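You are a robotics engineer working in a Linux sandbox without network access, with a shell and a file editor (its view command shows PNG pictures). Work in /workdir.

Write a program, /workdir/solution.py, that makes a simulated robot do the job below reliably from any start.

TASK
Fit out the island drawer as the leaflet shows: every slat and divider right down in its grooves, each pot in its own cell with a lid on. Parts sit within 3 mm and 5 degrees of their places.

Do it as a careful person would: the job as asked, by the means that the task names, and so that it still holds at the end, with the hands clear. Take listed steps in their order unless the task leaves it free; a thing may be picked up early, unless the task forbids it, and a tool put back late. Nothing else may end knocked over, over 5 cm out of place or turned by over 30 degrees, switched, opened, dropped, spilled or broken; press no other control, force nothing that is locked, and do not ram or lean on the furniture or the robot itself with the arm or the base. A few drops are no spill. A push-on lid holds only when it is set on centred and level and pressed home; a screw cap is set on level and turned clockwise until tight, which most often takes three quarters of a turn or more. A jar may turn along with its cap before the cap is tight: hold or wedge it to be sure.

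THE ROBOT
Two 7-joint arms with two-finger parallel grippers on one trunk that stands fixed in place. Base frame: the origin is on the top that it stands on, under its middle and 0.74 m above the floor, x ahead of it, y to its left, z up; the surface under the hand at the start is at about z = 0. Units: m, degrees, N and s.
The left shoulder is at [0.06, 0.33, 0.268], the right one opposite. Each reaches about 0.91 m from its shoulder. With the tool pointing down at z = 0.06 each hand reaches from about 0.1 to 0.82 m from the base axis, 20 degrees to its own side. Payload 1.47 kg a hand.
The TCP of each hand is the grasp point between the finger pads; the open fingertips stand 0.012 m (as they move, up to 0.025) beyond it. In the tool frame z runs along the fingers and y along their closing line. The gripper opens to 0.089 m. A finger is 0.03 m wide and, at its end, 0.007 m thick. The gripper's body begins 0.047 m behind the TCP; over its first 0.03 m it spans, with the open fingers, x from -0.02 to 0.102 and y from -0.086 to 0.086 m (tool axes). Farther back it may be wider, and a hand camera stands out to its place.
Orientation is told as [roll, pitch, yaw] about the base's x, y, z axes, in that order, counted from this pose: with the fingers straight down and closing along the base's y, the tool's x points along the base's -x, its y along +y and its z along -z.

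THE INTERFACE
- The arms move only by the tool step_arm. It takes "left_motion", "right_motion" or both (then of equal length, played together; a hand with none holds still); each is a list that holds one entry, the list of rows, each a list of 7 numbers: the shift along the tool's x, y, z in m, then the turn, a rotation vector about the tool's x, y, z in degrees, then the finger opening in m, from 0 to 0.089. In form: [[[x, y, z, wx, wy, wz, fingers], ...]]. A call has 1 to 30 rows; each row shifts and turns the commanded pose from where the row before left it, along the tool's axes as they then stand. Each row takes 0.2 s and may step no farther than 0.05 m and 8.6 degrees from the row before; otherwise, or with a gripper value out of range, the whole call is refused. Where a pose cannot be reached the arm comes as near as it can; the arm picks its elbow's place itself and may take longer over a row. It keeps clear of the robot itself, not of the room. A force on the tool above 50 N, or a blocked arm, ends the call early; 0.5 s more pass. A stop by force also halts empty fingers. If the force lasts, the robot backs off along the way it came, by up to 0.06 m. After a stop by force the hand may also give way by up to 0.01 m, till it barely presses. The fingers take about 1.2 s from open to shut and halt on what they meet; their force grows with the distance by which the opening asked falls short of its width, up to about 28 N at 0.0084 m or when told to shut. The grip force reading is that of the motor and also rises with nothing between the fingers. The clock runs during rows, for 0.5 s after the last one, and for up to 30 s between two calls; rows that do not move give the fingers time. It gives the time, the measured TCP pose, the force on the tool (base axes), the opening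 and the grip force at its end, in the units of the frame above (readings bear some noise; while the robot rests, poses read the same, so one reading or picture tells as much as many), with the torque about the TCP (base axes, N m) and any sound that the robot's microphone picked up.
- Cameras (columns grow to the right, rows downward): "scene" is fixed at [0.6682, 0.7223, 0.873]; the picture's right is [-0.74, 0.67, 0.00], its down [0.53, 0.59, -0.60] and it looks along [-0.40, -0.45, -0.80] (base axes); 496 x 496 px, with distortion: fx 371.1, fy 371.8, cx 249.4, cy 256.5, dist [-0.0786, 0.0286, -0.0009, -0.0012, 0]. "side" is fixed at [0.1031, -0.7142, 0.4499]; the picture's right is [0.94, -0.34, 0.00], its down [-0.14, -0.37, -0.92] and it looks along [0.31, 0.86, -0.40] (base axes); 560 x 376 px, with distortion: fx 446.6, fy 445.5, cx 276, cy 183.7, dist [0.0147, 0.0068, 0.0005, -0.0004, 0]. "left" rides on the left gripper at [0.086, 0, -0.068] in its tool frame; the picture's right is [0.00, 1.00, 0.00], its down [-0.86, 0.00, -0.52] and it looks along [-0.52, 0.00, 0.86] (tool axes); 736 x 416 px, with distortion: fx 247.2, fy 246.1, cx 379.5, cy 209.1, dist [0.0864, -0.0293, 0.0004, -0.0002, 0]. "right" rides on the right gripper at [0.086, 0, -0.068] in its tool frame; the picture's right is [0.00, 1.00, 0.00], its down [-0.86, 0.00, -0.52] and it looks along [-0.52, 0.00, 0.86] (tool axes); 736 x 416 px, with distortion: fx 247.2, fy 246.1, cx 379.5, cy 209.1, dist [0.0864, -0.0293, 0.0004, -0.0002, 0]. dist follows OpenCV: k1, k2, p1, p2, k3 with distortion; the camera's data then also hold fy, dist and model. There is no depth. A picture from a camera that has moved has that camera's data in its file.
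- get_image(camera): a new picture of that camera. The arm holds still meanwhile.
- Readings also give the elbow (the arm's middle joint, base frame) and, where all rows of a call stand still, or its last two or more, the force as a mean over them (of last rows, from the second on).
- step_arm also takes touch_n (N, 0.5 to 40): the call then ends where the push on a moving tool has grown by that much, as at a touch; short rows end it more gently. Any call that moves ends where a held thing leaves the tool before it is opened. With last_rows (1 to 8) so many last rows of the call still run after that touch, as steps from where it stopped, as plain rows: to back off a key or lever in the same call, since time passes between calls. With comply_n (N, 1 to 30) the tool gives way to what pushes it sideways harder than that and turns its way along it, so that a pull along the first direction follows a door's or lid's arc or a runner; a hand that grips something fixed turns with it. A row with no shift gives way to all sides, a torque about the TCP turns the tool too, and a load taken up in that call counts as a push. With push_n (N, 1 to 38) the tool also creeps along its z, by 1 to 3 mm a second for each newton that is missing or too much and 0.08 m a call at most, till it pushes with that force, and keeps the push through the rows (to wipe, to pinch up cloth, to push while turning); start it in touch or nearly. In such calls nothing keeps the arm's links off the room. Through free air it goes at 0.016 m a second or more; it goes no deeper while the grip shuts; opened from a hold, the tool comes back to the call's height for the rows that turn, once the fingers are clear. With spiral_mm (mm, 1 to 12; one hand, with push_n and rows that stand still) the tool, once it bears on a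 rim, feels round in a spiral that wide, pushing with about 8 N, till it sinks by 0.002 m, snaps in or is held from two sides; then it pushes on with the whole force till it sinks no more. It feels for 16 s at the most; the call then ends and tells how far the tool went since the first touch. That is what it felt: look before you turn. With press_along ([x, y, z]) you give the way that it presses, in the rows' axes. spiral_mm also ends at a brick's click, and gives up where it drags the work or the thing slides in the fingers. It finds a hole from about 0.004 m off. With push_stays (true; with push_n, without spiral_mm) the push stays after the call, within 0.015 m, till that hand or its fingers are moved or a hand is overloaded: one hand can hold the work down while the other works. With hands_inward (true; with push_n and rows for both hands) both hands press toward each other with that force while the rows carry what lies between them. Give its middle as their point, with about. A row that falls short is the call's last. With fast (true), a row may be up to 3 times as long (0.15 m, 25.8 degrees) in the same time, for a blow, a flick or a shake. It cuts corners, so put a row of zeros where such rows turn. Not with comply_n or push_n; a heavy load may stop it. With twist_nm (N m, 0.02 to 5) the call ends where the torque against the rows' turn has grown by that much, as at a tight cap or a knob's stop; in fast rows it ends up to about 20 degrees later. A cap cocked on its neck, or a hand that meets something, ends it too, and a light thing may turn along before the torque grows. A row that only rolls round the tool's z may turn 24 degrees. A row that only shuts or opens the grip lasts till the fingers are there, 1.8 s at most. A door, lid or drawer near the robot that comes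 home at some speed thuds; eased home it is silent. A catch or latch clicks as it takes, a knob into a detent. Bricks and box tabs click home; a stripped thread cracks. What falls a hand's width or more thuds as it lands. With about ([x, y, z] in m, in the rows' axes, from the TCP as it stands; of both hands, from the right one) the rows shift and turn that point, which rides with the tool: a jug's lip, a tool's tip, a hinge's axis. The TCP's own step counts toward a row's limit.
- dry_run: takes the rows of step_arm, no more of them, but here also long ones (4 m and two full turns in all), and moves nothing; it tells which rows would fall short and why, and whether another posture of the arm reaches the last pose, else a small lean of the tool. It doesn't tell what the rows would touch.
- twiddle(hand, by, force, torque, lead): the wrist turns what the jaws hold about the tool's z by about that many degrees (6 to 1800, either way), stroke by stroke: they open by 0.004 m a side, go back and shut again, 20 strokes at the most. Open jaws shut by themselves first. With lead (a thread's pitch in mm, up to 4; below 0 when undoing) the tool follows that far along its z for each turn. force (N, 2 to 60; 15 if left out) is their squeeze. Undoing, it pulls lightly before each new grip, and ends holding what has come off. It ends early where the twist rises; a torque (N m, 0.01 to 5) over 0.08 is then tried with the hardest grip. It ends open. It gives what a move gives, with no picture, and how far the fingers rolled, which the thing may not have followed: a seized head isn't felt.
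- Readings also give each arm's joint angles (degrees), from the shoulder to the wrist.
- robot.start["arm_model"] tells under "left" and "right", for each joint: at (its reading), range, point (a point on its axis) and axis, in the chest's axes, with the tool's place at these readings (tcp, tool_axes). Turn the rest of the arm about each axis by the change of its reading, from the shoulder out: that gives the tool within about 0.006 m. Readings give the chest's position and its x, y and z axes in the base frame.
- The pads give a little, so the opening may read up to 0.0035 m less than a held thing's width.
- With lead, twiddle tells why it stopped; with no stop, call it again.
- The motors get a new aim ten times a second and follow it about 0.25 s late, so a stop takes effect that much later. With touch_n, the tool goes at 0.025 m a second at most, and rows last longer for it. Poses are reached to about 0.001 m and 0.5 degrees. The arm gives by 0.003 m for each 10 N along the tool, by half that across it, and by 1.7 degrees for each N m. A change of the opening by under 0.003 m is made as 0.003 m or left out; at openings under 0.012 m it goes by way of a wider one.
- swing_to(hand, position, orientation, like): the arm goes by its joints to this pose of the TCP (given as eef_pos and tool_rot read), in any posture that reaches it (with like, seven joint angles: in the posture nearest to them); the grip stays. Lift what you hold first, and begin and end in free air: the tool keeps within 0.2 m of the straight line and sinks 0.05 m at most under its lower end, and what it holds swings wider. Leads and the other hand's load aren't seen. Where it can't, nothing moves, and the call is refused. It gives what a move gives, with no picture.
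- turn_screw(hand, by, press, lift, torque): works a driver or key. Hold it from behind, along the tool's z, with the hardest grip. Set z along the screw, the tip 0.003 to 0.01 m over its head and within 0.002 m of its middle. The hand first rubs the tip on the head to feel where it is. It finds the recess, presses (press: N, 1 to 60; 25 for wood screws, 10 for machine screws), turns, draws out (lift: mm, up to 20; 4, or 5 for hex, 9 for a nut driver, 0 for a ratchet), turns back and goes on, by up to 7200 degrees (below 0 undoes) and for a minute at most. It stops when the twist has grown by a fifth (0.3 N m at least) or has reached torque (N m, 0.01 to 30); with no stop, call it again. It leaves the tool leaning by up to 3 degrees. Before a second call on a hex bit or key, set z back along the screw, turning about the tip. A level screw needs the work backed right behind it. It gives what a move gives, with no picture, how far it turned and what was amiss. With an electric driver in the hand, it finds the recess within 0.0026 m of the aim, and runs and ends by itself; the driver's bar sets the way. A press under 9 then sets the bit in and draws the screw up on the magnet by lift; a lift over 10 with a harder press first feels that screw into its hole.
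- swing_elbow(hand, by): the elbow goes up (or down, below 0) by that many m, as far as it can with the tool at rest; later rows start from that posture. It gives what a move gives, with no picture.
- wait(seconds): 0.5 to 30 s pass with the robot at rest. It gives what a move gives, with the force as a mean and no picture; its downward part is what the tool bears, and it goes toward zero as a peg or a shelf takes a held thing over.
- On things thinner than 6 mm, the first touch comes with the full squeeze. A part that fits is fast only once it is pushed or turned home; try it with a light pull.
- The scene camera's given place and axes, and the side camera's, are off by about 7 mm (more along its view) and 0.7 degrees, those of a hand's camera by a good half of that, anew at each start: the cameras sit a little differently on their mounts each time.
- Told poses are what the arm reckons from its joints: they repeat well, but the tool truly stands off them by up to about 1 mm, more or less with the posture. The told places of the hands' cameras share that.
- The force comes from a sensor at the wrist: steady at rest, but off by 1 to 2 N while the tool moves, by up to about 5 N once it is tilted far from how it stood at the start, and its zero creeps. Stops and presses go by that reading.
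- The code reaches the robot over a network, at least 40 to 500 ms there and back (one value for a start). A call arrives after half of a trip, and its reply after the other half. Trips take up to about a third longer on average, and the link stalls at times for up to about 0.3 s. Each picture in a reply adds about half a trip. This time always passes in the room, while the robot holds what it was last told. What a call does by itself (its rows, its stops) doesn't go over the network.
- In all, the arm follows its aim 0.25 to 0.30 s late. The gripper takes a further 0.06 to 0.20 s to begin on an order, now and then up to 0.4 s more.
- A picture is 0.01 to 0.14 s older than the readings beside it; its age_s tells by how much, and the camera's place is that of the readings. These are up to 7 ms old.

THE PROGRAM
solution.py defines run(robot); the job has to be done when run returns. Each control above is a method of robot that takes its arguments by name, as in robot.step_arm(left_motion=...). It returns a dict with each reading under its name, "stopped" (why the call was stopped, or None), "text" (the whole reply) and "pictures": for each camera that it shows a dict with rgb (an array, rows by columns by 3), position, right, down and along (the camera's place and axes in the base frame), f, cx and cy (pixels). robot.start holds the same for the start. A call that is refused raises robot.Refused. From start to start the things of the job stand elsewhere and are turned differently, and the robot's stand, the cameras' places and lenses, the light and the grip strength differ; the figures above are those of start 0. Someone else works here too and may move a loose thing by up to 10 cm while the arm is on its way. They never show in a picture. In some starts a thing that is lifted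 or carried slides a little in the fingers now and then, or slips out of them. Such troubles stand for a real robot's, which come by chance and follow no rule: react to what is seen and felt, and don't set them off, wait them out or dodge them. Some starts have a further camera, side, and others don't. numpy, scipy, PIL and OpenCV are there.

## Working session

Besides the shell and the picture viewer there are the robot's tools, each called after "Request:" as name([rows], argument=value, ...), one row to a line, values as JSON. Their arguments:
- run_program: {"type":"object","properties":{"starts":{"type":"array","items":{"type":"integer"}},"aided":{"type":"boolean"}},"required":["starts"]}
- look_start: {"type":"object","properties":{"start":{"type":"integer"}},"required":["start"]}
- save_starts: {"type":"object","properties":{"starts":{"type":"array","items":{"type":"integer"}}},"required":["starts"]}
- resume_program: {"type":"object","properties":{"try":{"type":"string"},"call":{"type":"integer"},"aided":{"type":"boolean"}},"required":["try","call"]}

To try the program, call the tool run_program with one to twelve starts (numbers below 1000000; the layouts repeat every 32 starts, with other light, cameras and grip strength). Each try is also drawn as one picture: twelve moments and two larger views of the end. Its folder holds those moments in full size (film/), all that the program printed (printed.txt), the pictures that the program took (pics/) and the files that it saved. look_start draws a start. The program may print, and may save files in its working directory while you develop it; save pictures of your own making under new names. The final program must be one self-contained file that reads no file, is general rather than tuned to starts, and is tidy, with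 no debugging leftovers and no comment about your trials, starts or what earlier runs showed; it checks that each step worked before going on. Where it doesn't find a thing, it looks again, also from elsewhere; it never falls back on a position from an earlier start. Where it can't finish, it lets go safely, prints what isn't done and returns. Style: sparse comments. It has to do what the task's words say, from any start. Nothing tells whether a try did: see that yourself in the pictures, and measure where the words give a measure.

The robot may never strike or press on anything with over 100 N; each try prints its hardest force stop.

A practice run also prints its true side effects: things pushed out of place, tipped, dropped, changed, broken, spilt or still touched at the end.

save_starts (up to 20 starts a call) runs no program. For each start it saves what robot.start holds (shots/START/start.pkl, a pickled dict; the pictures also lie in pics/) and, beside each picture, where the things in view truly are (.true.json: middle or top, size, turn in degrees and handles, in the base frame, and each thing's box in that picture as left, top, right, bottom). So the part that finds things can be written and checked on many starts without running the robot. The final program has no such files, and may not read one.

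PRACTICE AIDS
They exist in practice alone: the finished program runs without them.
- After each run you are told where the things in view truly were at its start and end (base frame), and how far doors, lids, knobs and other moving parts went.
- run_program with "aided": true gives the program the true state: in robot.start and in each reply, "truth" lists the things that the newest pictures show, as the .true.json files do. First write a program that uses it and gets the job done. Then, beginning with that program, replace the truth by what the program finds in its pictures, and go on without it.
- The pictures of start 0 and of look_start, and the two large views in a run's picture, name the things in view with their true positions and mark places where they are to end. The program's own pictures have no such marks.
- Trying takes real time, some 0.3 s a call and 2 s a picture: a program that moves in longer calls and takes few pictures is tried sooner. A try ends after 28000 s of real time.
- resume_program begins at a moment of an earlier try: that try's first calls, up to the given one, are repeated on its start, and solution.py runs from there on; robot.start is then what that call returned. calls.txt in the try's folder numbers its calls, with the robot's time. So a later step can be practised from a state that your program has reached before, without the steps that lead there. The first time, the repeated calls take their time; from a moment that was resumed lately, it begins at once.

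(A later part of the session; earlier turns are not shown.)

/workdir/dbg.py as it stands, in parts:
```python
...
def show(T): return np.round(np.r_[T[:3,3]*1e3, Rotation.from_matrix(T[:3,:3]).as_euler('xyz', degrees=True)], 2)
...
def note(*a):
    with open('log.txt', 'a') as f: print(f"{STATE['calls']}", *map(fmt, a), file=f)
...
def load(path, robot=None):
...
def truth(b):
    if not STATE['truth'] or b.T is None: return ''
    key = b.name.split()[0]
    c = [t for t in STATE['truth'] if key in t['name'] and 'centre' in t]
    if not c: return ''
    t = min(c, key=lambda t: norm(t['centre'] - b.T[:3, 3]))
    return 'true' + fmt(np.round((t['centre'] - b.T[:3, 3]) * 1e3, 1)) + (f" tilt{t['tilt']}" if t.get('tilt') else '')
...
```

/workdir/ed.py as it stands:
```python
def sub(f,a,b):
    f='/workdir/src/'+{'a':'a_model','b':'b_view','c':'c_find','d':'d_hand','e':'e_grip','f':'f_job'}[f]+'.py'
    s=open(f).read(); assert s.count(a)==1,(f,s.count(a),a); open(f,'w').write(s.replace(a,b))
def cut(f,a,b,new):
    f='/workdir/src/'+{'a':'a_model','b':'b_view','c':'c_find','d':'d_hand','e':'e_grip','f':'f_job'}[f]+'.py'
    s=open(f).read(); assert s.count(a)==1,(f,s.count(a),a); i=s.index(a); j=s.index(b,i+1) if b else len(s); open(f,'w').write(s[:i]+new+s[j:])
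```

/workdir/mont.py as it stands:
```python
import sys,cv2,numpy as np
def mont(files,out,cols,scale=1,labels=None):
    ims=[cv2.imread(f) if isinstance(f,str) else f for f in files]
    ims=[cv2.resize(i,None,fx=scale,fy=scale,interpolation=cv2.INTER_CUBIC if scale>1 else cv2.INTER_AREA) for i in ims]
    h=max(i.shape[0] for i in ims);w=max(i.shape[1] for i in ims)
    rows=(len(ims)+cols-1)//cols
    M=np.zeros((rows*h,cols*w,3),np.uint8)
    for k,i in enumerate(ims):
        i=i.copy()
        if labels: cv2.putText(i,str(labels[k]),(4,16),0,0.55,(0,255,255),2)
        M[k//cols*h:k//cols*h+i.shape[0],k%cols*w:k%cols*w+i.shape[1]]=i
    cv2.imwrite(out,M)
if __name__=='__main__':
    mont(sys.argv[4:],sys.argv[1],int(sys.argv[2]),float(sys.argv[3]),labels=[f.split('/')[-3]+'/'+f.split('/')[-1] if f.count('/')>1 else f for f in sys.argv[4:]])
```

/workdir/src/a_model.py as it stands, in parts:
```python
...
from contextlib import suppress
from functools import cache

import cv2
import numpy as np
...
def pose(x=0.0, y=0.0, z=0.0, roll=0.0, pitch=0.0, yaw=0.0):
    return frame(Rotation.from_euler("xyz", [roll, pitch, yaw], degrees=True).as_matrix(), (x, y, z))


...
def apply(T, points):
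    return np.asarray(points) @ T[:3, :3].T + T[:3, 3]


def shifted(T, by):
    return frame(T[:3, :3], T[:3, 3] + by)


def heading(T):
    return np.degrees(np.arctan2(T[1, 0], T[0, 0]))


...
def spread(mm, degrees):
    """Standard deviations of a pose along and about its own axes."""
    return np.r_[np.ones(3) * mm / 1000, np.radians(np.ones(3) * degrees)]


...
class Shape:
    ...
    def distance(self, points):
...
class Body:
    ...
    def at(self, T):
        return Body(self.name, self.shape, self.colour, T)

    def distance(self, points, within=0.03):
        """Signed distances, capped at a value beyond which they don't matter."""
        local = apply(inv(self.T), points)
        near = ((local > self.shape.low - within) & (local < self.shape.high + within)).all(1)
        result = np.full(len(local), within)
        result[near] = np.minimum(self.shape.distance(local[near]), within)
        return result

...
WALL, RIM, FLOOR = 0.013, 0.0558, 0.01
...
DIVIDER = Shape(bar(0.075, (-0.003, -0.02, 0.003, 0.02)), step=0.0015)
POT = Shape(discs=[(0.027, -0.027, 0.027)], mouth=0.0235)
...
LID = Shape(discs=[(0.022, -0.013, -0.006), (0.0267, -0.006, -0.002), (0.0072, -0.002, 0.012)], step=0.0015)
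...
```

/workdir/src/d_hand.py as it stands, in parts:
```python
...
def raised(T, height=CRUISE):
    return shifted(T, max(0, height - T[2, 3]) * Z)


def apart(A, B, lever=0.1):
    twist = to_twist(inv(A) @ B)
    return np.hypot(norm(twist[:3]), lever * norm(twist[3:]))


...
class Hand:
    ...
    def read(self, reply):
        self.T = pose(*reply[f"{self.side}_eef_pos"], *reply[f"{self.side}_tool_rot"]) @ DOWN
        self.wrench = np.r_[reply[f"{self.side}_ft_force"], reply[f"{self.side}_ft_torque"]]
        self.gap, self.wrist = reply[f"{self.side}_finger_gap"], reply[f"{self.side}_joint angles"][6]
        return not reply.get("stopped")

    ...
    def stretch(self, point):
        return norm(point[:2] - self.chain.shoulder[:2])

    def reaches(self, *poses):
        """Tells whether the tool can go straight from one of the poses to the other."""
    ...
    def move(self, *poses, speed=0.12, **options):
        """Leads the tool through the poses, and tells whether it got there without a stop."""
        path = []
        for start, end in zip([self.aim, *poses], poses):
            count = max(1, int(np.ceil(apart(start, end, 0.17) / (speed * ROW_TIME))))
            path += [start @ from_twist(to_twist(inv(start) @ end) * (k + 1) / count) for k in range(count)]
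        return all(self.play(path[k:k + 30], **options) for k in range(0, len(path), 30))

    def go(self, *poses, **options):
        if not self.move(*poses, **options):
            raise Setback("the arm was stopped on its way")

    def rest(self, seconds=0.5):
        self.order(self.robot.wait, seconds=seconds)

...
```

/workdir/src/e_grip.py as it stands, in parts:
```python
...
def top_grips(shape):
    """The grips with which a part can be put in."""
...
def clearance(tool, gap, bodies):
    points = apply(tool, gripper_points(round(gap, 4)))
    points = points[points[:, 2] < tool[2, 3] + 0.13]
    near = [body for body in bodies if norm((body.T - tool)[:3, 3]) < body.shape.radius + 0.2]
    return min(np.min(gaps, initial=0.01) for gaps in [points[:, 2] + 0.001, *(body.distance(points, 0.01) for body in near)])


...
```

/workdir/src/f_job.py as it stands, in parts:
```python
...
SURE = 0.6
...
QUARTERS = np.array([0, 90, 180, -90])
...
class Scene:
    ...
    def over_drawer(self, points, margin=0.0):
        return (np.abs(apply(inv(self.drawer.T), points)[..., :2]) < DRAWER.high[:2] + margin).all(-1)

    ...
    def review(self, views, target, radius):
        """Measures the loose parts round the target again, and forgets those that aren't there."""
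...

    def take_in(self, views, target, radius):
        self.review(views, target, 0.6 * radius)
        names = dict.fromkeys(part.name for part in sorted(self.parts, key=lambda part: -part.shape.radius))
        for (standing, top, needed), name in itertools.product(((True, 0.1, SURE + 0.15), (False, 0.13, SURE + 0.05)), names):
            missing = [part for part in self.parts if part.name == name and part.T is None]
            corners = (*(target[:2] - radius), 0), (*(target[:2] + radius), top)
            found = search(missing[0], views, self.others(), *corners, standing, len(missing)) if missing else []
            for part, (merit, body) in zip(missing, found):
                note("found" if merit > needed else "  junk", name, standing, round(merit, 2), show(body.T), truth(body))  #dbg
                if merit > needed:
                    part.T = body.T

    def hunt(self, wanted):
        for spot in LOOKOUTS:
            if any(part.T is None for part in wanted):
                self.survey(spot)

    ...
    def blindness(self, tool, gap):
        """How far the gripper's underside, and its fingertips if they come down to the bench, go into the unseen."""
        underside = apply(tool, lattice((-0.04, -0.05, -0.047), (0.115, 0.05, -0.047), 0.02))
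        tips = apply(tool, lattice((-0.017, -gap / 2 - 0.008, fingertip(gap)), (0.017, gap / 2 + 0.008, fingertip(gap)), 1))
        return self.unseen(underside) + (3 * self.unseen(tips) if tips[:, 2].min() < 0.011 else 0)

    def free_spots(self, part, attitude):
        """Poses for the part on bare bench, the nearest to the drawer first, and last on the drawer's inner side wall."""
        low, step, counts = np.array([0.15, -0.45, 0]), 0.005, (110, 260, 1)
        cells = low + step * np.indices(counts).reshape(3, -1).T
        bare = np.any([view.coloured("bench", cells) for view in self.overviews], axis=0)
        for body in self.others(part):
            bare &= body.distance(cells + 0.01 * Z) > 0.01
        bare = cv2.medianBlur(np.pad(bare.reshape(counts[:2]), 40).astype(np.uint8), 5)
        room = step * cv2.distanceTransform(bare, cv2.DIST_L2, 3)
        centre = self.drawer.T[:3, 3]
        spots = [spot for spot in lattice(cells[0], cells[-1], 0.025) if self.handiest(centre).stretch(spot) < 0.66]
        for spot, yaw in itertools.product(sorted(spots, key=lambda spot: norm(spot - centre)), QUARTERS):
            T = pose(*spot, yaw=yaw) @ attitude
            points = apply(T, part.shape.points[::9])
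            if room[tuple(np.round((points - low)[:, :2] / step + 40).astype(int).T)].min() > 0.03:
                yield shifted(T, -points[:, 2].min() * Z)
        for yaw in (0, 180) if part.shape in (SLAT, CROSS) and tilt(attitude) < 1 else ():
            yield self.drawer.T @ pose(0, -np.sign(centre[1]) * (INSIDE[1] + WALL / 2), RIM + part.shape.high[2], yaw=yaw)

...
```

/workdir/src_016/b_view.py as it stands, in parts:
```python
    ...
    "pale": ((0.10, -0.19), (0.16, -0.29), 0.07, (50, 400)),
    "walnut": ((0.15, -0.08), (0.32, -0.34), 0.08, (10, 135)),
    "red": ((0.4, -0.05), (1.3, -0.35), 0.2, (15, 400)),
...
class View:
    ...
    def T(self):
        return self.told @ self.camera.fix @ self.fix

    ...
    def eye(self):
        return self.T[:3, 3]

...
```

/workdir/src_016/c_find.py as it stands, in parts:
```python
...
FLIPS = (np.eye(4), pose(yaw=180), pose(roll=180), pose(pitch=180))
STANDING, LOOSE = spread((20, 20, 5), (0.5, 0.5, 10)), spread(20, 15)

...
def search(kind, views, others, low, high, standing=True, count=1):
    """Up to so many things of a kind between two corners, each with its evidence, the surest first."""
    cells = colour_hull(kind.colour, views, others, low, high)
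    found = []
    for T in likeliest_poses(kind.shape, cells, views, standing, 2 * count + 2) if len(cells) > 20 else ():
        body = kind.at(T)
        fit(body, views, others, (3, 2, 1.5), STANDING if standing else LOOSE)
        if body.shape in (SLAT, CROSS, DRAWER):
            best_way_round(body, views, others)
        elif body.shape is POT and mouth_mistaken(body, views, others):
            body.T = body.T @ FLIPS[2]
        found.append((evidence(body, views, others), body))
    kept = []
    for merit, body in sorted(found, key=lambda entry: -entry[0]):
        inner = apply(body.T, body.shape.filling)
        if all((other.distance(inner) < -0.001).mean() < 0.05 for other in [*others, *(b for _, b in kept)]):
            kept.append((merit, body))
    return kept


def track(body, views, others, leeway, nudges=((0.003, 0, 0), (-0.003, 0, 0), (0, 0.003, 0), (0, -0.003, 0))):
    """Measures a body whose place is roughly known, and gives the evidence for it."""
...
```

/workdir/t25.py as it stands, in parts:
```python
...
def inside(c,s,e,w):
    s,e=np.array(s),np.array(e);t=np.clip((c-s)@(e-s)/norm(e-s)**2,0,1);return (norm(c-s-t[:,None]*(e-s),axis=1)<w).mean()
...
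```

```bash
cd /workdir && sed -n 331,600p src/f_job.py
```

```text
            T[:2, 3] = (CROSS_X, 0.85 * T[1, 3]) if shape is DIVIDER else (INSIDE[0] + WALL / 2, 0)
        T[2, 3] = (SLAT_TOP if shape is DIVIDER else RIM) - shape.low[2]
        return self.drawer.T @ T

    def square_up(self, hand, goal):
        """Stands the held bar on its perch, which levels it and tells how low it hangs."""
        perch = self.perch(hand, hand.load.shape, goal)
        self.carry(hand, perch)
        if hand.move(shifted(perch @ hand.grip.T, -0.015 * Z), speed=0.014, touch_n=7):
            raise Setback("it found nothing to stand on")
        hand.rest()
        held = hand.T @ inv(hand.grip.T)
        note(" touch", round((perch - held)[2, 3] * 1e3, 1), hand.wrench)  #dbg
        hand.grip = hand.grip._replace(T=inv(pose(*held[:2, 3], perch[2, 3], yaw=heading(held))) @ hand.T)
        end = shifted(goal @ hand.grip.T, (RIM - FLOOR + 0.02) * Z)
        hand.go(raised(hand.aim, end[2, 3]), end, speed=0.08)

    def measure_load(self, hand):
        """The tool's pose in the frame of its load, from a picture that also shows the drawer."""
        part, view = hand.load, hand.look()
        part.T = view.tool @ inv(hand.grip.T)
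        self.anchor([view])
        part.T = view.tool @ inv(hand.grip.T)
        expected = part.T  #dbg
        others, depth = self.others(part), 0.3 if part.shape is DIVIDER else 3
        if part.shape.round:
            merit = track(part, [view], others, spread((0.5, 0.5, 3), 0.3), np.outer((-0.003, -0.006, -0.009), Z))
        else:
            leeway, gripped = spread((1, 0.5, depth), (0.2, 0.1, 0.3)), part.T
            merit = track(part, [view], others, leeway, (0.0015 * Z, -0.0015 * Z))
            slid = part.at(gripped)
            if track(slid, [view], others, leeway, np.outer(np.arange(-0.012, 0.013, 0.002), part.T[:3, 0])) > merit + 0.15:
                part.T = slid.T
        note(" inhand", round(merit, 2), show(inv(expected) @ part.T), truth(part), hand.gap)  #dbg
        keep("inhand", view=view, job=self, part=part, grip=hand.grip.T)  #dbg
        if part.shape is DIVIDER:
            part.T = shifted(part.T, 0.0008 * hand.T[:3, 0])  # the one end in view looks short
        if not part.shape.round:
            part.T[2, 3] = (hand.T @ inv(hand.grip.T))[2, 3]
        return inv(part.T) @ hand.T

    def put_in(self, hand, goal):
        part = hand.load
        off = apply(part.T, part.shape.corners) - apply(goal, part.shape.corners)
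        entered = np.abs(off[:, :2]).max() < 0.01 and off[:, 2].max() < (0.005 if part.shape is LID else 0.035)
        for attempt in range(3):
            if entered and not attempt:
                hand.go(shifted(hand.aim, 0.003 * Z))
            elif part.shape.round:
                self.carry(hand, goal)
            else:
                self.square_up(hand, goal)
            feed = Feed(hand, goal, self.measure_load(hand))
            if part.shape is POT:
                done = feed.pot(self.shortfall(shifted(goal @ feed.hold, -0.003 * Z), hand.grip, part) - 0.003)
            else:
                done = feed.lid() if part.shape is LID else feed.bar()
            if done:
                hand.grip = hand.grip._replace(T=feed.hold)
                return self.release(hand)
        raise Setback("it won't go in")

    def set_aside(self, hand):
        """Sets the load down on bare bench, upright if the grip allows, or failing that on what is under it."""
        part, grip = hand.load, hand.grip
        attitude = np.eye(4) if from_top(grip) else frame((DOWN @ inv(grip.T))[:3, :3])
        spot = next((T for T in self.free_spots(part, attitude) if hand.stretch(T[:3, 3]) < 0.62
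                     and self.blindness(T @ grip.T, grip.width) < 0.03 and hand.reaches(T @ grip.T, raised(T @ grip.T, 0.25))), None)
        note("ASIDE", spot is not None and show(spot))  #dbg
        if spot is not None:
            with suppress(Setback):
                self.carry(hand, spot)
        if hand.load:
            hand.move(shifted(hand.aim, -hand.aim[2, 3] * Z), speed=0.014, touch_n=4)
            self.release(hand)

    def meetings(self, giver, grip):
        """Poses in front of the chest in which the giver can offer a part with its top toward the other hand."""
        outward = np.sign(giver.chain.shoulder[1])
        for lean, spin in itertools.product((45, 60, 75, 90), range(0, 360, 45)):
            T = frame((pose(roll=-outward * lean) @ pose(yaw=spin) @ DOWN @ inv(grip.T))[:3, :3], MEETING)
            offered = -outward * T[1, 2] > 0.4 and abs(T[0, 2]) < 0.4 and tilt(T) < lean + 10
            if offered and giver.reaches(T @ grip.T, T @ grip.T @ pose(z=-0.1)):
                yield T

    def handover(self, giver, part, grip):
        """A plan for the other hand to take over, by its top, a part that is held with this grip."""
        takers, grips = [hand for hand in self.hands if hand is not giver], top_grips(part.shape)
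        for T in self.meetings(giver, grip):
            holder = [gripper(T @ grip.T, grip.width + 0.008)]
            grips = [way for _, way in self.ways_to_take(part, T, grips, holder)]
            plan = next(self.plans({part: T}, [], grips, takers, holder), None)
            if plan or not grips:
                return plan
        return None

    def rescue(self, part):
        """A plan for picking up a part as it lies, and one for handing it over if that is needed and possible."""
        plans = list(itertools.islice(self.plans({part: part.T}, [], all_grips(part.shape), self.hands), 100))
        for plan in plans:
            onward = None if from_top(plan.grip) else self.handover(plan.hand, part, plan.grip)
            if onward or from_top(plan.grip):
                return plan, onward
        return plans[0] if plans else None, None

    def sweeps(self, part):
        """Strokes of the shut fingers that move a part toward open room, from behind it or on top of it."""
        points, others = apply(part.T, np.vstack([part.shape.points[::3], part.shape.filling[::7]])), self.others(part)
        top = points[points[:, 2] > points[:, 2].max() - 0.004].mean(0)

        def gaps(shift):
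            return np.min([body.distance(points + shift) for body in others], axis=0)

        for yaw, length in itertools.product(heading(self.drawer.T) + np.arange(0, 360, 22.5), (0.01, 0.02, 0.035)):
            axes = pose(*part.T[:2, 3], yaw=yaw)
            stroke, (x, y, z) = length * axes[:3, 1], apply(inv(axes), points).T
            if min(gaps(share * stroke).min() for share in (0.3, 0.6, 1)) < min(gaps(0).min(), 0) - 0.0015:
                continue
            cost = 4 * self.unseen(points + stroke) - 600 * gaps(stroke).mean() - 60 * length
            starts = [(0, apply(axes, (0, y[ahead].min() - 0.016, height))) for height in np.arange(z.min() + 0.002, z.max(), 0.002)
                      if (ahead := (np.abs(x) < 0.013) & (z > height + 0.0025)).any()]
            for on_top, start in [*starts, (1, top - 0.002 * Z)]:
                tool = frame(axes[:3, :3], start) @ DOWN @ pose(z=-fingertip(0))
                sweep = stroke + (1 - on_top) * 0.007 * axes[:3, 1]
                if all(clearance(shifted(tool, share * sweep), 0, others) > 0.0012 for share in (0, 0.5, 1)):
                    yield cost + 2 * on_top + 2 * self.blindness(tool, 0) + self.wariness(tool), tool, sweep
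                    break

    def nudge(self, part):
        self.handled = part
        options = sorted(self.sweeps(part), key=lambda option: option[0])
        for (_, tool, sweep), hand in itertools.product(options, self.hands):
            if hand.reaches(tool, shifted(tool, sweep), raised(tool)):
                note("NUDGE", part.name, hand.side, show(part.T), show(tool @ DOWN), sweep * 1e3)  #dbg
                self.botched.append(tool)
                self.clear_for(hand)
                hand.travel(raised(tool))
                hand.set_fingers(0)
                hand.move(tool, touch_n=3, speed=0.02)
                hand.move(shifted(hand.aim, sweep), touch_n=8, speed=0.02)
                return hand.go(raised(hand.aim))
        raise Setback("the fingers can't get at it")

    def stand_up(self, parts):
        """Takes one of the parts a step nearer to standing on bare bench, if need be by making room round it."""
        for part in parts:
            part.T = stance(part)
            plan, onward = self.rescue(part)
            if plan:
                note("HANDOVER" if onward else "RESTAGE", part.name, plan.hand.side, show(part.T), show(part.T @ plan.grip.T @ DOWN), plan.grip.width)  #dbg
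                hand = plan.hand
                self.clear_for(hand)
                self.take(hand, part, plan.grip)
                if onward:
                    self.carry(hand, onward.goal)
                    part.T = hand.T @ inv(hand.grip.T)
                    self.take(onward.hand, part, onward.grip, [gripper(hand.T, hand.grip.width + 0.008)])
                    self.release(hand, 0.1)
                    hand = onward.hand
                    self.clear_for(hand)
                return self.set_aside(hand)
        points = apply(parts[0].T, parts[0].shape.points)
        self.nudges[parts[0]] += 1
        for place, beside in self.seated.items():
            if self.nudges[parts[0]] % 3 == 0 and beside.shape is DIVIDER and beside.distance(points).min() < 0.025:
                note("UNSEAT", self.layout.index(place))  #dbg
                return self.stand_up([self.seated.pop(place)])
        return self.nudge(parts[0])

    def goal(self, place):
        """Where to put a part: a lid goes nearly over its pot's middle."""
        T = self.drawer.T @ place.T
        for pot in self.seated.values():
            off = (pot.T - T)[:3, 3] * (1, 1, 0)
            if place.shape is LID and pot.shape is POT and norm(off) < 0.01:
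                T = shifted(T, 0.7 * off)
        return T

    def install(self, place):
        """Puts a part into the place, or makes one ready. What lies astray on the drawer comes first."""
        wanted = [part for part in self.loose() if part.name == place.name]
        self.hunt(wanted)
        known = self.others(self.drawer, *self.seated.values())
        parts = [part for part in known if self.over_drawer(apply(part.T, part.shape.points), -0.003).any()]
        parts = parts or [part for part in known if part in wanted]
        if not parts:
            raise Setback("none is to be seen")
        stands = {part: stance(part) for part in parts if part in wanted}
        goals = [self.goal(place) @ turn for turn in likenesses(place.shape)]
        for hand, part, grip, goal in self.plans(stands, goals, top_grips(place.shape), self.hands):
            note("==", self.layout.index(place), place.name, hand.side, show(part.T), show(grip.T @ DOWN), grip.room, round(heading(goal)))  #dbg
            part.T = stands[part]
            self.clear_for(hand)
            self.take(hand, part, grip)
            self.put_in(hand, goal)
            return self.confirm(hand, part, place)
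        self.stand_up(parts)
        self.find_again()

    def let_go(self):
        for hand in self.hands:
            with suppress(Setback):
                if hand.load:
                    with suppress(Setback):
                        self.clear_for(hand)
                    self.set_aside(hand)

    def find_again(self):
        part, self.handled = self.handled, None
        if part in self.loose() and part.T is not None:
            spot, part.T = part.T[:3, 3], None
            self.survey(spot, 0.28)

    def recover(self):
        """Frees the hands and takes stock anew, from other sides than before."""
        at_drawer = any(self.over_drawer(hand.T[:3, 3], 0.05) for hand in self.hands)
        self.turn += 40
        self.let_go()
        self.find_again()
        if at_drawer:
            for spot in LOOKOUTS[:3]:
                self.survey(spot)
            self.inspect()

    def do(self):
        if self.drawer.T is None:  #dbg
            self.prepare()  #dbg
        tries = Counter()
        while self.vacant() or not self.inspect():
            place = self.vacant()[0]
            tries[place] += 1
            if tries[place] > TRIES:
                return
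            checkpoint(self, self.layout.index(place))  #dbg
            try:
                self.install(place)
            except Setback as reason:
                print(f"{place.name}: {reason}")
                note("SETBACK", reason, *[show(hand.T) for hand in self.hands if apart(hand.T, hand.berth) > 0.02], self.handled and truth(self.handled))  #dbg
                with suppress(Setback):
                    self.recover()

    def prepare(self):
        self.find_drawer()
        for hand in self.hands:
            self.calibrate(hand)
        self.hunt(self.parts)

    def finish(self):
        self.let_go()
        for hand in self.hands:
            with suppress(Setback):
                hand.travel(hand.berth)
        missing = Counter(place.name for place in self.vacant())
        print("Not done: " + ", ".join(f"{count} x {name}" for name, count in missing.items()) if missing else "The drawer is fitted out.")


def run(robot):
    job = Job(robot)
    try:
        job.prepare()
        job.do()
    except Setback as reason:
        print(f"Stopped: {reason}")
    finally:
        job.finish()
```

```bash
cd /workdir && cat dev.py t24.py t25.py sum.py drops.py lg.sh; ls runs | tr '\n' ' '; nproc; df -h . | tail -1
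```

```text
import glob,pickle,time,sys
import numpy as np
np.set_printoptions(suppress=True,precision=2,linewidth=170)
for f in sorted(glob.glob('/workdir/src/*.py')): exec(compile(open(f).read(),f,'exec'))
exec(compile(open('/workdir/dbg.py').read(),'dbg.py','exec'))
def note(*a): print(*map(fmt,a))
from mont import mont
def dataset(s):
    d=pickle.load(open(f'runs/006_start{s}/views.pkl','rb'));cams={k:Camera() for k in('left','right')}
    V=[View(p,cams[p['side']],p['gap']) for p in d['views']]
    parts=[]
    for t in d['truth']:
        n=t['name'];sh,col={'cross':(CROSS,'oak'),'grooved':(SLAT,'oak'),'walnut':(DIVIDER,'walnut'),'oak':(LID,'oak')}.get(n.split()[0],(POT,n.split()[0]))
        parts.append(Body(n,sh,col,pose(*t['centre'],yaw=t['yaw'])))
    dr=Body('drawer',DRAWER,'pale',pose(parts[4].T[0,3]+.11,.25,0))
    return V,cams,parts,dr
def show(T): return np.r_[T[:3,3]*1e3,Rotation.from_matrix(T[:3,:3]).as_euler('xyz',degrees=True)]
def draw(v,bodies,occ=None,sc=2):
    im=cv2.resize(np.clip(v.image,0,255).astype(np.uint8)[:,:,::-1],None,fx=sc,fy=sc,interpolation=cv2.INTER_CUBIC)
    im[cv2.resize((~v.clear).astype(np.uint8),None,fx=sc,fy=sc)>0,0]=90
    for b in bodies:
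        if b.T is None: continue
        P,_,n,off,c=v.match(b,[o for o in (bodies if occ is None else occ) if o is not b and o.T is not None],2)
        for q,o,k in zip(v.project(apply(b.T,P)),off,c):
            cv2.circle(im,tuple(np.round(((q+.5)*sc-.5)*16).astype(int).tolist()),8,(0,255,0) if abs(o)<1 and k>.3 else (0,0,255),-1,cv2.LINE_AA,4)
    return im
S=[2,3,8,9,16,22,23,24,25,31]
def calibrated(s):
    V,cams,parts,dr=dataset(s)
    for side,vs in(('left',V[8:13]),('right',V[13:])):
        d=dr.at(dr.T.copy())
        fit(d,vs,[],(8,5,3,2,1.5,1.5),spread((10,10,.5),(.05,.05,2)),spread(.1,.02),spread(4,.5))
        cams[side].calibrated=True
        fl=apply(d.T,lattice((-.08,-.1,FLOOR),(.08,.1,FLOOR),.01))
        cams[side].gain*=175/np.mean([np.median(v.image[v.index(v.project(fl[v.shows(fl,[])]))],axis=0) for v in vs],0)
    for v in V: v.develop()
    return V,cams,parts,dr
def err(b,parts):
    c=[p for p in parts if p.shape is b.shape and p.colour==b.colour]
    t=min(c,key=lambda p:norm(p.T[:3,3]-b.T[:3,3]));e=show(inv(t.T)@b.T)
    if b.shape.round: e[5]=0
    if b.shape is DIVIDER: e[5]=(e[5]+90)%180-90
    return e
import json
def pic(path,cam=None,gap=0.089):
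    p=json.load(open(path+'.json'));p['rgb']=cv2.imread(path+'.png')[:,:,::-1]
    return View(p,cam or Camera(),gap)
def runviews(d,job,side,a,b):
    cam=[h.camera for h in job.hands if h.side==side][0]
    return [pic(f[:-5],cam) for f in sorted(glob.glob(f'{d}/pics/*_{side}.json'),key=lambda f:int(f.split('/')[-1].split('_')[0]))[a:b]]
def cp(d,tag): return load(sorted(glob.glob(f'runs/{d}/k*_{tag}.pkl'))[0])
from dev import *
ims=[]
def crop(v,p,bodies=(),occ=None,sc=3,h=150,col=None):
    im=draw(v,bodies,occ,sc=sc);q=np.clip(v.project(np.array([p]))[0],0,v.size-1).astype(int)*sc
    if col:
        v.coloured(col,np.zeros((1,3)));mk=cv2.resize(v.maps[col].astype(np.uint8),None,fx=sc,fy=sc);cv2.drawContours(im,cv2.findContours(mk,1,1)[0],-1,(255,0,0))
    return np.pad(im,((h,h),(h,h),(0,0)))[q[1]:q[1]+2*h,q[0]:q[0]+2*h]
if __name__=='__main__':
    d=load('runs/019_start44/k0738_survey.pkl');ims+=[crop(v,(.329,.024,.022),col='walnut') for v in d['views']]
    d=load('runs/019_start38/k0522_survey.pkl');ims+=[crop(v,(.331,.221,.013),col='walnut') for v in d['views']]
    job=load('runs/019_start40/k1203_survey.pkl')['job']
    for v in job.overviews[:8:2]:
        im=draw(v,[],sc=1);v.coloured('bench',np.zeros((1,3)));im[v.maps['bench'],2]=200;ims.append(cv2.resize(im,(300,170),interpolation=cv2.INTER_AREA))
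    mont(ims,'tmp/a.png',4)
from dev import *
def chroma(b,views,oth):
    P=apply(b.T,b.shape.filling*(.85,1,.7));o=[]
    for v in views:
        if abs(unit(v.eye-b.T[:3,3])@b.T[:3,1])<.25: continue
        l=np.log(v.image[v.index(v.project(P[v.shows(P,oth)]))]+8);o.append(l[:,::2]-l[:,1:2])
    return np.vstack(o+[np.zeros((0,2))])
def inside(c,s,e,w):
    s,e=np.array(s),np.array(e);t=np.clip((c-s)@(e-s)/norm(e-s)**2,0,1);return (norm(c-s-t[:,None]*(e-s),axis=1)<w).mean()
C=[]
for s in (38,39,40,41,42,43,44,46):
    job=cp(f'019_start{s}','cp0')['job']
    C.append(np.vstack([chroma(p,job.overviews[:4],job.others(p)) for p in job.parts if p.shape is DIVIDER]))
d=load('runs/019_start44/k0738_survey.pkl');b=Body('divider',DIVIDER,'walnut',pose(.329,.024,.022,45,0,-67))
c=[b.at(pose(.329,.024,.022,r,p,-67)) for r in(-45,45) for p in (-15,-8,0,8,15)];b=max(c,key=lambda b:track(b,d['views'],d['job'].others(),spread(3,5)));print(show(b.T),evidence(b,d['views'],d['job'].others()))
C.append(chroma(b,d['views'],d['job'].others()))
d=load('runs/019_start38/k0522_survey.pkl');b=b.at(pose(.331,.221,.013,90,0,0));C.append(chroma(b,d['views'],d['job'].others()))
print(track(b,d['views'],d['job'].others(),spread((3,.3,3),(.3,5,.3))),show(b.T))
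for c in C: print(np.quantile(c,(.05,.5,.95),axis=0).T.ravel(),np.array([inside(c,(.15,-.08),(.32,-.34),.08),inside(c,(.18,-.11),(.4,-.33),.1)]))
import sys,glob,re,numpy as np
np.set_printoptions(suppress=True,precision=2,linewidth=170)
S={}
for d in sorted(glob.glob(f'runs/{sys.argv[1]}_*'),key=lambda d:int(d.split('start')[1])):
    L=open(d+'/log.txt').read().split('\n');out=[];cur=''
    for i,l in enumerate(L):
        w=l.split()
        if len(w)<2: continue
        if w[1]=='==': cur=w[2];n=0;wk=0
        if w[1] in('SETBACK','REFUSED','STOP','SOUND','RESTAGE','HANDOVER','ASIDE'): out.append(f'{w[0]}#{cur} '+' '.join(w[2:] if w[1] in('SETBACK','STOP') else w[1:])[:(60 if 'slipped' in l else 45)])
        if w[1]=='sits':
            v=[float(x) for x in re.search(r'\[(.*?)\]',l)[1].split()]
            if w[3]=='False': out.append(f'{w[0]} sits#{w[2]} {w[4]} {v[:3]}')
            if w[2]==cur: S.setdefault('slat' if int(cur)<4 else 'div' if int(cur)<9 else 'pot' if int(cur)<13 else 'lid',[]).append([float(w[4])]+v[:3]); 
        if w[1]=='work':
            wk+=1
            if wk==3: out.append(f'{w[0]}#{cur} 3works')
        if w[1]=='touch' and abs(float(w[2]))>2.5: out.append(f'{w[0]}#{cur} slid {w[2]}')
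        if w[1]=='inhand':
            n+=1
            v=[float(x) for x in re.search(r'\[(.*?)\]',l)[1].split()]
            if n>1 or abs(v[2])>2.5 or abs(v[0])>1.8 or float(w[2])<.45: out.append(f'{w[0]}#{cur} inhand{n} {w[2]} {v[0]},{v[2]} '+' '.join(re.findall(r'true\[.*?\]',l)))
        if w[1]=='END': out.append((L[i-2][:90]+' ' if 'CRASH' in ''.join(L) else 'OK ' if 'fitted out' in open(d+'/printed.txt').read() else 'FAIL ')+' '.join(w[3::2]))
    print(d[9:],f"works {sum(' work ' in l for l in L)}:",' | '.join(o for o in out if 'held thing' not in o))
for k,v in S.items():
    v=np.array(v);print(k,len(v),'min',v[:,0].min(),'mean',np.median(v[:,1:],0),'std',v[:,1:].std(0))
import sys,glob,re
for d in sorted(glob.glob(f'runs/{sys.argv[1]}_*'),key=lambda d:int(d.split('start')[1])):
    out=[];on=False
    for l in open(d+'/log.txt'):
        w=l.split()
        if len(w)<2: continue
        if w[1]=='TEST': out.append(f'\n  {w[0]} drop#{w[3]}');on=True
        elif w[1]=='SETBACK':
            t=l.split('[')[0].split(None,2)[2].strip()
            if not(on and 'slipped' in t): out.append(w[0]+':'+t.replace('the fingers ','').replace('it ','')[:18])
            on=False
        elif w[1] in('RESTAGE','HANDOVER','NUDGE','UNSEAT'): out.append(w[0]+w[1][0])
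        elif w[1]=='ASIDE' and w[2]=='False': out.append('nospot')
        elif w[1]=='sits' and w[3]=='False': out.append('!'+w[2])
        elif w[1]=='STOP' and 'held thing' not in l: out.append(w[0]+'STOP')
        elif w[1]=='CRASH': out.append('CRASH')
        elif w[1]=='END': out.append('END '+w[0])
    print(d[9:],open(d+'/printed.txt').read().strip().split('\n')[-1][:40],' '.join(out))
#!/bin/bash
# lg.sh run from to
awk -v a=${2:-0} -v b=${3:-99999} '!($1+0>0) || ($1>=a && $1<=b)' runs/$1/log.txt | grep -v "checkpoint\|junk\|lower \| sits .* True\|hover 0.[89]\|hover 1\| grip \|inhand 0.[6-9]\|touch -*[01]" | cut -c1-190
003_start0 004_start1 005_start1 006_start16 006_start2 006_start22 006_start23 006_start24 006_start25 006_start3 006_start31 006_start8 006_start9 007_start0 008_start0 009_start0 010_start1 010_start2 010_start4 010_start5 010_start6 010_start7 011_start22 011_start23 011_start3 011_start31 011_start4 011_start5 011_start8 011_start9 012_start8 013_start10 013_start11 013_start13 013_start23 014_start11 015_start12 015_start14 015_start15 015_start17 015_start18 015_start19 015_start20 015_start21 015_start26 015_start27 015_start28 015_start29 016_start28 016_start30 016_start33 016_start34 016_start35 016_start36 016_start37 016_start45 017_start37 018_start33 019_start38 019_start39 019_start40 019_start41 019_start42 019_start43 019_start44 019_start46 2
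/dev/vda        252G  5.7G   76G   7% /
```

```bash
cd /workdir && cp -r src src_019 && cat >> t25.py <<'E'
for s,e,w in (((.15,-.08),(.32,-.34),.08),((.19,-.1),(.33,-.3),.11),((.18,-.1),(.34,-.3),.12),((.2,-.11),(.33,-.28),.13)):
    print(s,e,w,np.array([inside(c,s,e,w) for c in C]))
E
python3 t25.py 2>&1 | tail -16; grep -h "found" runs/01[569]*/log.txt | awk '{print}' | grep -v "True" | python3 -c "
import sys,re
n=0
for l in sys.stdin:
    m=re.findall(r'\[(.*?)\]',l)
    if len(m)<2: continue
    e=[float(x) for x in m[1].split()]
    n+=1
    if max(map(abs,e))>5 and 'lid' not in l and 'slat' not in l: print(l.strip()[:130])
print(n)" | tail -40
```

```text
[329.3   24.25  20.04  42.69  10.4  -67.13] 0.5742162642056519
0.894541144223234 [331.04 221.35  12.62  90.07  -0.12   0.1 ]
[ 0.16  0.23  0.28 -0.4  -0.31 -0.11] [0.74 0.37]
[ 0.16  0.24  0.28 -0.36 -0.29 -0.11] [0.96 0.77]
[ 0.14  0.2   0.25 -0.29 -0.24 -0.1 ] [0.88 0.78]
[ 0.14  0.21  0.27 -0.32 -0.25 -0.1 ] [0.9  0.78]
[ 0.15  0.23  0.28 -0.39 -0.3  -0.11] [0.79 0.51]
[ 0.15  0.22  0.27 -0.34 -0.28 -0.11] [0.88 0.65]
[ 0.15  0.22  0.28 -0.32 -0.25 -0.1 ] [0.94 0.85]
[ 0.15  0.21  0.26 -0.33 -0.26 -0.09] [0.91 0.75]
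[ 0.21  0.35  0.44 -0.25 -0.21 -0.09] [0.33 0.86]
[ 0.12  0.18  0.25 -0.18 -0.1  -0.04] [1.   0.99]
(0.15, -0.08) (0.32, -0.34) 0.08 [0.74 0.96 0.88 0.9  0.79 0.88 0.94 0.91 0.33 1.  ]
(0.19, -0.1) (0.33, -0.3) 0.11 [0.75 0.96 0.91 0.92 0.8  0.9  0.96 0.92 0.79 1.  ]
(0.18, -0.1) (0.34, -0.3) 0.12 [0.81 0.98 0.96 0.96 0.85 0.95 0.98 0.96 0.87 1.  ]
(0.2, -0.11) (0.33, -0.28) 0.13 [0.83 0.98 0.97 0.97 0.87 0.97 0.99 0.96 0.91 1.  ]
522 found divider False 0.68 [330.0 221.6 23.1 89.8 -17.8 0.15] true[1 -0.5 -10.2] tilt90
681 found divider False 0.71 [337.1 223.0 21.5 99.4 -12.8 -0.55] true[0.9 -0 -8.5] tilt90
762 found divider False 0.73 [338.0 222.4 18.2 110.0 -0.99 0.33] true[0 0.6 -5.3] tilt90
828 found white pot False 0.69 [559.6 280.9 37.6 164.1 55.0 -21.3] true[-131.6 -79.9 -0.6] tilt90
708 found divider False 0.77 [623.6 144.3 55.5 115.4 30.0 46.9] true[-294.6 -120.3 -33.5] tilt135
863 found divider False 0.69 [616.0 110.1 67.7 122.8 -28.4 131.3] true[-287.0 -86.1 -45.7] tilt135
1016 found divider False 0.66 [605.1 204.5 61.8 96.3 -53.9 162.1] true[-277.1 167.5 -31.8]
1069 found divider False 0.66 [422.8 279.6 45.9 85.8 -48.8 95.5] true[-94.8 92.4 -15.9]
1160 found divider False 0.73 [411.1 285.8 53.7 73.6 -39.8 114.2] true[-83.1 86.2 -23.7]
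1213 found divider False 0.78 [617.9 208.7 51.4 85.3 -47.4 169.3] true[-289.9 163.3 -21.4]
1303 found divider False 0.71 [604.4 101.6 84.1 133.1 48.2 56.5] true[-275.4 -77.6 -62.1] tilt135
1332 found divider False 0.79 [634.3 148.7 52.5 117.8 26.8 53.7] true[-305.3 -124.7 -30.6] tilt135
178
```

```bash
cd /workdir && cat > e1.py <<'E'
from ed import *
sub('b','"walnut": ((0.15, -0.08), (0.32, -0.34), 0.08, (10, 135)),','"walnut": ((0.18, -0.10), (0.34, -0.30), 0.115, (10, 135)),')
cut('f','    def take_in(self','    def hunt(self','''    def vet(self, merit, body, views):
        """Doubts a find that nothing holds up. A divider may lie flat below where it seems to be."""
        others = self.others()
        if body.shape is DIVIDER and abs(body.T[2, 1]) > 0.6:
            height = FLOOR * self.over_drawer(body.T[:3, 3]) + DIVIDER.high[1]
            flat = body.at(pose(*body.T[:2, 3], height, roll=90, yaw=heading(body.T)))
            merit, body = max((merit, body), (track(flat, views, others, LYING), flat), key=itemgetter(0))
        points = apply(body.T, body.shape.points)
        borne = points[:, 2].min() < 0.006 or any(other.distance(points).min() < 0.003 for other in others)
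        return merit if borne else merit - 0.17, body

    def take_in(self, views, target, radius):
        self.review(views, target, 0.6 * radius)
        names = dict.fromkeys(part.name for part in sorted(self.parts, key=lambda part: -part.shape.radius))
        for (standing, top, needed), name in itertools.product(((True, 0.1, SURE + 0.15), (False, 0.13, SURE + 0.05)), names):
            missing = [part for part in self.parts if part.name == name and part.T is None]
            corners = (*(target[:2] - radius), 0), (*(target[:2] + radius), top)
            found = search(missing[0], views, self.others(), *corners, standing, len(missing)) if missing else []
            found = sorted((self.vet(*find, views) for find in found), key=itemgetter(0), reverse=True)
            for part, (merit, body) in zip(missing, found):
                note("found" if merit > needed else "  junk", name, standing, round(merit, 2), show(body.T), truth(body))  #dbg
                if merit > needed:
                    part.T = body.T

''')
sub('c','STANDING, LOOSE = spread((20, 20, 5), (0.5, 0.5, 10)), spread(20, 15)','STANDING, LYING, LOOSE = spread((20, 20, 5), (0.5, 0.5, 10)), spread((3, 0.3, 3), (0.3, 5, 0.3)), spread(20, 15)')
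sub('c','sorted(found, key=lambda entry: -entry[0])','sorted(found, key=itemgetter(0), reverse=True)')
sub('f','key=lambda option: option[0])','key=itemgetter(0))')
sub('a','from functools import cache\n','from functools import cache\nfrom operator import itemgetter\n')
E
python3 e1.py; grep -h "found" runs/019_start38/log.txt | head -17 | cut -c1-100; grep -l "found.*False" runs/019*/log.txt; grep -n "met something" -B6 runs/019_start40/log.txt | cut -c1-160 | head -40
```

```text
59 found blue pot True 0.92 [425.0 -106.5 27.2 0.2 -0.4 -0.03] true[-0 -0.5 -0.2]
59 found white pot True 0.96 [301.4 3.55 27.3 0.55 0.09 4.01] true[-0.4 -0.6 -0.3]
59 found red pot True 0.92 [387.4 17.9 27.4 0.82 -0.35 5.72] true[-0.4 0.1 -0.5]
59 found yellow pot True 0.85 [322.0 -108.3 27.3 0.01 -0.1 -3.07] true[-0 0.3 -0.3]
59 found divider True 0.9 [209.8 -152.8 24.5 0.04 -0.1 -0.15] true[0.2 -0.2 -0.5]
59 found divider True 0.87 [210.2 15.4 24.1 0.79 0.04 0.02] true[-0.2 -0.4 -0.2]
59 found divider True 0.85 [210.0 -110.8 25.1 -0.14 -0.1 179.8] true[-0 -0.2 -1.1]
59 found divider True 0.85 [209.9 -69.1 24.8 -0.21 0.02 0.16] true[0.1 0.1 -0.8]
59 found divider True 0.82 [209.7 -27.0 25.2 -0.8 0.21 179.8] true[0.3 -0 -1.2]
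59 found lid True 0.92 [431.7 -243.5 13.6 0.21 -0.15 -2.88] true[0.3 0.5 -0.6]
59 found lid True 0.91 [508.9 -8.45 13.7 -0.02 -0.15 3.6] true[0.1 0.5 -0.7]
59 found lid True 0.88 [270.3 -246.6 13.2 0.19 -0.19 -0.3] true[0.7 -0.4 -0.2]
59 found lid True 0.81 [611.1 -16.1 13.6 0.11 -0.19 -8.99] true[-102.1 8.1 -0.6]
72 found cross slat True 0.83 [331.4 577.9 25.2 3.2 -0.04 0.01] true[0.6 -0.9 -0.2]
72 found grooved slat True 0.86 [329.5 530.2 25.3 1.97 0.03 -180.0] true[0.5 0.8 -0.3]
72 found grooved slat True 0.85 [329.6 623.0 25.4 1.05 -0.04 0.07] true[0.4 -0 -0.4]
72 found grooved slat True 0.82 [329.7 484.9 25.4 -0.19 0.1 0.03] true[0.3 0.1 -0.4]
runs/019_start38/log.txt
runs/019_start39/log.txt
runs/019_start40/log.txt
runs/019_start41/log.txt
runs/019_start42/log.txt
runs/019_start43/log.txt
runs/019_start44/log.txt
runs/019_start46/log.txt
460-1556 ASIDE False
461-1574 found white pot True 0.93 [343.4 -9.08 27.1 0.11 0.13 -6.27] true[-0.4 0.1 -0.1]
462-1574 -- checkpoint 10 clock 3724 real 3288 cpu 394
463-1574 == 10 white pot left [343.4 -9.08 27.1 0.11 0.13 -6.27] [0 0 36.4 0 0 15.0] 0.007 0
464-1579  hover 0.92 [-0.26 -0.05 0.01 0 -0.01 -0] true[-0.1 0.1 -0.1]
465-1582  hover 0.88 [-0.21 0.06 0.05 0.01 -0.03 -0] true[-0.2 0 -0.2]
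466:1585 SETBACK the fingers met something [343.0 -8.6 108.8 -179.9 0.1 -165.0] true[-0.2 0 -0.2]
```

```bash
cd /workdir && cat > e2.py <<'E'
from ed import *
sub('f','''        borne = points[:, 2].min() < 0.006 or any(other.distance(points).min() < 0.003 for other in others)
        return merit if borne else merit - 0.17, body
''','''        if all(other.distance(points).min() > 0.003 for other in others):
            merit -= np.interp(points[:, 2].min(), (0.008, 0.028), (0, 0.2))
        return merit, body
''')
# take
sub('f','''        self.botched.append(tool)
        if not hand.move(above, tool, touch_n=4, speed=0.025) and apart(hand.T, tool) > 0.003:
''','''        self.botched.append(tool)
        hand.go(above, speed=0.03)
        if not hand.feel_to(tool, 4, 0.025) and apart(hand.T, tool) > 0.003:
''')
sub('d','''    def rest(self''','''    def feel_to(self, T, force, speed):
        """Goes to a pose unless it touches something. A stop that leaves no force behind was no touch."""
        unloaded = self.wrench
        for _ in range(3):
            if self.move(T, touch_n=force, speed=speed):
                return True
            if norm((self.wrench - unloaded)[:3]) > 1.2:
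                break
            note("  again", apart(self.T, T), self.wrench - unloaded)  #dbg
        return False

    def rest(self''')
E
python3 e2.py; cat raw.sh; grep -h "met something" runs/01[69]*/log.txt | wc -l; python3 - <<'E'
import glob,re
for d in sorted(glob.glob('/workdir/runs/019_*')):
    raw=open(d+'/raw.txt').read().split('### ')
    R={int(b.split()[0]):b for b in raw[1:]}
    for l in open(d+'/log.txt'):
        if 'met something' in l:
            n=int(l.split()[0])
            k=max(i for i in range(n-3,n+1) if 'touch_n' in R[i].split('\n')[0])
            side='left' if 'left_motion' in R[k] else 'right'
            f=lambda i:re.search(side+r'_ft_force: (\[.*?\])',R[i])[1]
            z=lambda i:re.search(side+r'_eef_pos: (\[.*?\])',R[i])[1]
            print(d[-7:],k,f(k-1),f(k),z(k-1)[-8:],z(k)[-8:],re.findall(r'row \d+[^.]*',R[k])[:1])
E
```

```text
#!/bin/bash
# raw.sh run call side
awk -v n=$2 '/^###/{p=($2==n)} p' runs/$1/raw.txt | grep -v -e "^chest" -e "^$( [ $3 = left ] && echo right || echo left)_" | cut -c1-500
23
start39 676 [0.7, 0.5, -0.4] [0.3, 0.0, 0.7]  0.0848]  0.0381] ["row 11 (right hand): the force on the tool changed by as much as was asked; the commanded pose now lies on the row's line, as far along as the tool got\n"]
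start39 701 [0.7, 0.5, -0.5] [-0.1, 0.2, 2.5]  0.0846] , 0.039] ["row 11 (right hand): the force on the tool changed by as much as was asked; the commanded pose now lies on the row's line, as far along as the tool got\n"]
start39 752 [0.6, 0.0, 0.9] [0.0, -0.1, 1.6]  0.0701]  0.0258] ["row 11 (left hand): the force on the tool changed by as much as was asked; the commanded pose now lies on the row's line, as far along as the tool got\n"]
start39 774 [0.7, -0.3, 1.2] [0.2, -0.2, 2.0]  0.0644] , 0.027] ["row 13 (left hand): the force on the tool changed by as much as was asked; the commanded pose now lies on the row's line, as far along as the tool got\n"]
start39 796 [0.7, 0.2, 0.8] [0.0, 0.5, 1.8]  0.0645]  0.0267] ["row 10 (left hand): the force on the tool changed by as much as was asked; the commanded pose now lies on the row's line, as far along as the tool got\n"]
start39 818 [1.2, 0.5, 0.8] [0.9, 0.4, 1.5]  0.0713]  0.0256] ["row 11 (left hand): the force on the tool changed by as much as was asked; the commanded pose now lies on the row's line, as far along as the tool got\n"]
start39 859 [3.0, -3.3, 9.3] [0.9, 0.0, 0.7] , 0.077]  0.0357] ["row 14 (left hand): the force on the tool changed by as much as was asked; the commanded pose now lies on the row's line, as far along as the tool got\n"]
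start39 1599 [2.3, 0.1, -0.1] [2.0, 0.5, -0.2]  0.0802]  0.0504] ["row 9 (left hand): the force on the tool changed by as much as was asked; the commanded pose now lies on the row's line, as far along as the tool got\n"]
start40 1584 [-0.2, -1.1, -0.6] [-0.3, -1.3, 0.3]  0.1134]  0.0729] ["row 10 (left hand): the force on the tool changed by as much as was asked; the commanded pose now lies on the row's line, as far along as the tool got\n"]
start41 1439 [1.0, -0.6, -0.4] [1.1, -0.4, -0.5]  0.0837]  0.0388] ["row 12 (right hand): the force on the tool changed by as much as was asked; the commanded pose now lies on the row's line, as far along as the tool got\n"]
start41 1513 [0.1, -1.7, 0.5] [-0.4, -1.9, 1.8]  0.0831]  0.0824] ["row 3 (left hand): the force on the tool changed by as much as was asked; the commanded pose now lies on the row's line, as far along as the tool got\n"]
start42 1612 [0.8, 2.3, 0.9] [-0.2, 2.5, 1.5]  0.0921]  0.0457] ["row 11 (left hand): the force on the tool changed by as much as was asked; the commanded pose now lies on the row's line, as far along as the tool got\n"]
start46 1303 [-0.5, 0.6, 1.9] [0.4, 0.1, 0.2]  0.0865]  0.0829] ["row 3 (left hand): the force on the tool changed by as much as was asked; the commanded pose now lies on the row's line, as far along as the tool got\n"]
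start46 1326 [0.3, 0.0, 0.7] [-0.4, 0.3, 0.8]  0.0754]  0.0729] ["row 4 (left hand): the force on the tool changed by as much as was asked; the commanded pose now lies on the row's line, as far along as the tool got\n"]
```

```bash
cd /workdir && cat > e3.py <<'E'
from ed import *
cut('d','    def feel_to(self','    def rest(self','')
sub('f','''        if not hand.feel_to(tool, 4, 0.025) and apart(hand.T, tool) > 0.003:
''','''        if not any(hand.move(tool, touch_n=4, speed=speed) or apart(hand.T, tool) < 0.003 for speed in (0.025, 0.015)):
''')
cut('f','''        for spot, yaw in itertools.product(sorted(spots''','''        for yaw in (0, 180) if part''','''        spots.sort(key=lambda spot: norm(spot - centre))
        for margin, spot, yaw in itertools.product((0.03, 0.012), spots, QUARTERS):
            T = pose(*spot, yaw=yaw) @ attitude
            points = apply(T, part.shape.points[::9])
            if room[tuple(np.round((points - low)[:, :2] / step + 40).astype(int).T)].min() > margin:
                yield shifted(T, -points[:, 2].min() * Z)
''')
cut('f','''        spot = next((T for T in self.free_spots''','''        note("ASIDE"''','''
        def suits(T):
            tool, gap = T @ grip.T, grip.width + 0.008
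            return (hand.stretch(T[:3, 3]) < 0.62 and self.blindness(tool, gap) < 0.03
                    and clearance(tool, gap, self.others(part)) > 0.004 and hand.reaches(tool, raised(tool, 0.25)))

        spot = next(filter(suits, self.free_spots(part, attitude)), None)
''')
E
python3 e3.py; grep -n "ASIDE False" runs/019*/log.txt | head -20; cat > t26.py <<'E'
from dev import *
import re
for d in sorted(glob.glob('runs/019_*')):
    L=open(d+'/log.txt').read().split('\n')
    for l in L:
        if 'ASIDE False' in l:
            n=int(l.split()[0])
            f=[f for f in sorted(glob.glob(d+'/k*_cp*.pkl')) if int(f.split('/k')[-1][:4])<n][-1]
            job=load(f)['job']
            for name,g in (('pot',top_grips(POT)[0]),('divider',top_grips(DIVIDER)[0]),('lid',top_grips(LID)[0])):
                part=[p for p in job.parts if name in p.name][0]
                out=[]
                t=time.time();spots=list(job.free_spots(part,np.eye(4)))
                for hand in job.hands:
                    a=[T for T in spots if hand.stretch(T[:3,3])<.62]
                    b=[T for T in a if job.blindness(T@g.T,g.width+.008)<.03]
                    c=[T for T in b if clearance(T@g.T,g.width+.008,job.others(part))>.004]
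                    e=list(itertools.islice((T for T in c if hand.reaches(T@g.T,raised(T@g.T,.25))),3))
                    out.append((len(a),len(b),len(c),len(e),show(e[0])[:2] if e else None))
                print(d[-7:],n,name,len(spots),out,round(time.time()-t))
            break
E
python3 t26.py
```

```text
runs/019_start39/log.txt:89:318 ASIDE False
runs/019_start40/log.txt:167:587 ASIDE False
runs/019_start40/log.txt:261:849 ASIDE False
runs/019_start40/log.txt:361:1183 ASIDE False
runs/019_start40/log.txt:372:1227 ASIDE False
runs/019_start40/log.txt:435:1469 ASIDE False
runs/019_start40/log.txt:449:1513 ASIDE False
runs/019_start40/log.txt:460:1556 ASIDE False
start39 318 pot 1808 [(1382, 378, 378, 3, array([496.82, -76.44])), (246, 186, 186, 3, array([496.82, -76.44]))] 2
start39 318 divider 2280 [(1764, 524, 520, 3, array([472.05, -76.44])), (404, 248, 244, 3, array([472.05, -76.44]))] 2
start39 318 lid 1810 [(1370, 500, 500, 3, array([496.82, -76.44])), (246, 188, 188, 3, array([496.82, -76.44]))] 2
start40 587 pot 2122 [(1770, 564, 564, 3, array([521.59, 471.44])), (120, 8, 8, 3, array([ 472.05, -151.15]))] 2
start40 587 divider 2604 [(2184, 832, 832, 3, array([521.59, 421.63])), (180, 14, 14, 3, array([ 348.18, -126.25]))] 3
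start40 587 lid 2110 [(1764, 824, 824, 3, array([521.59, 471.44])), (114, 10, 10, 3, array([ 472.05, -151.15]))] 2
```

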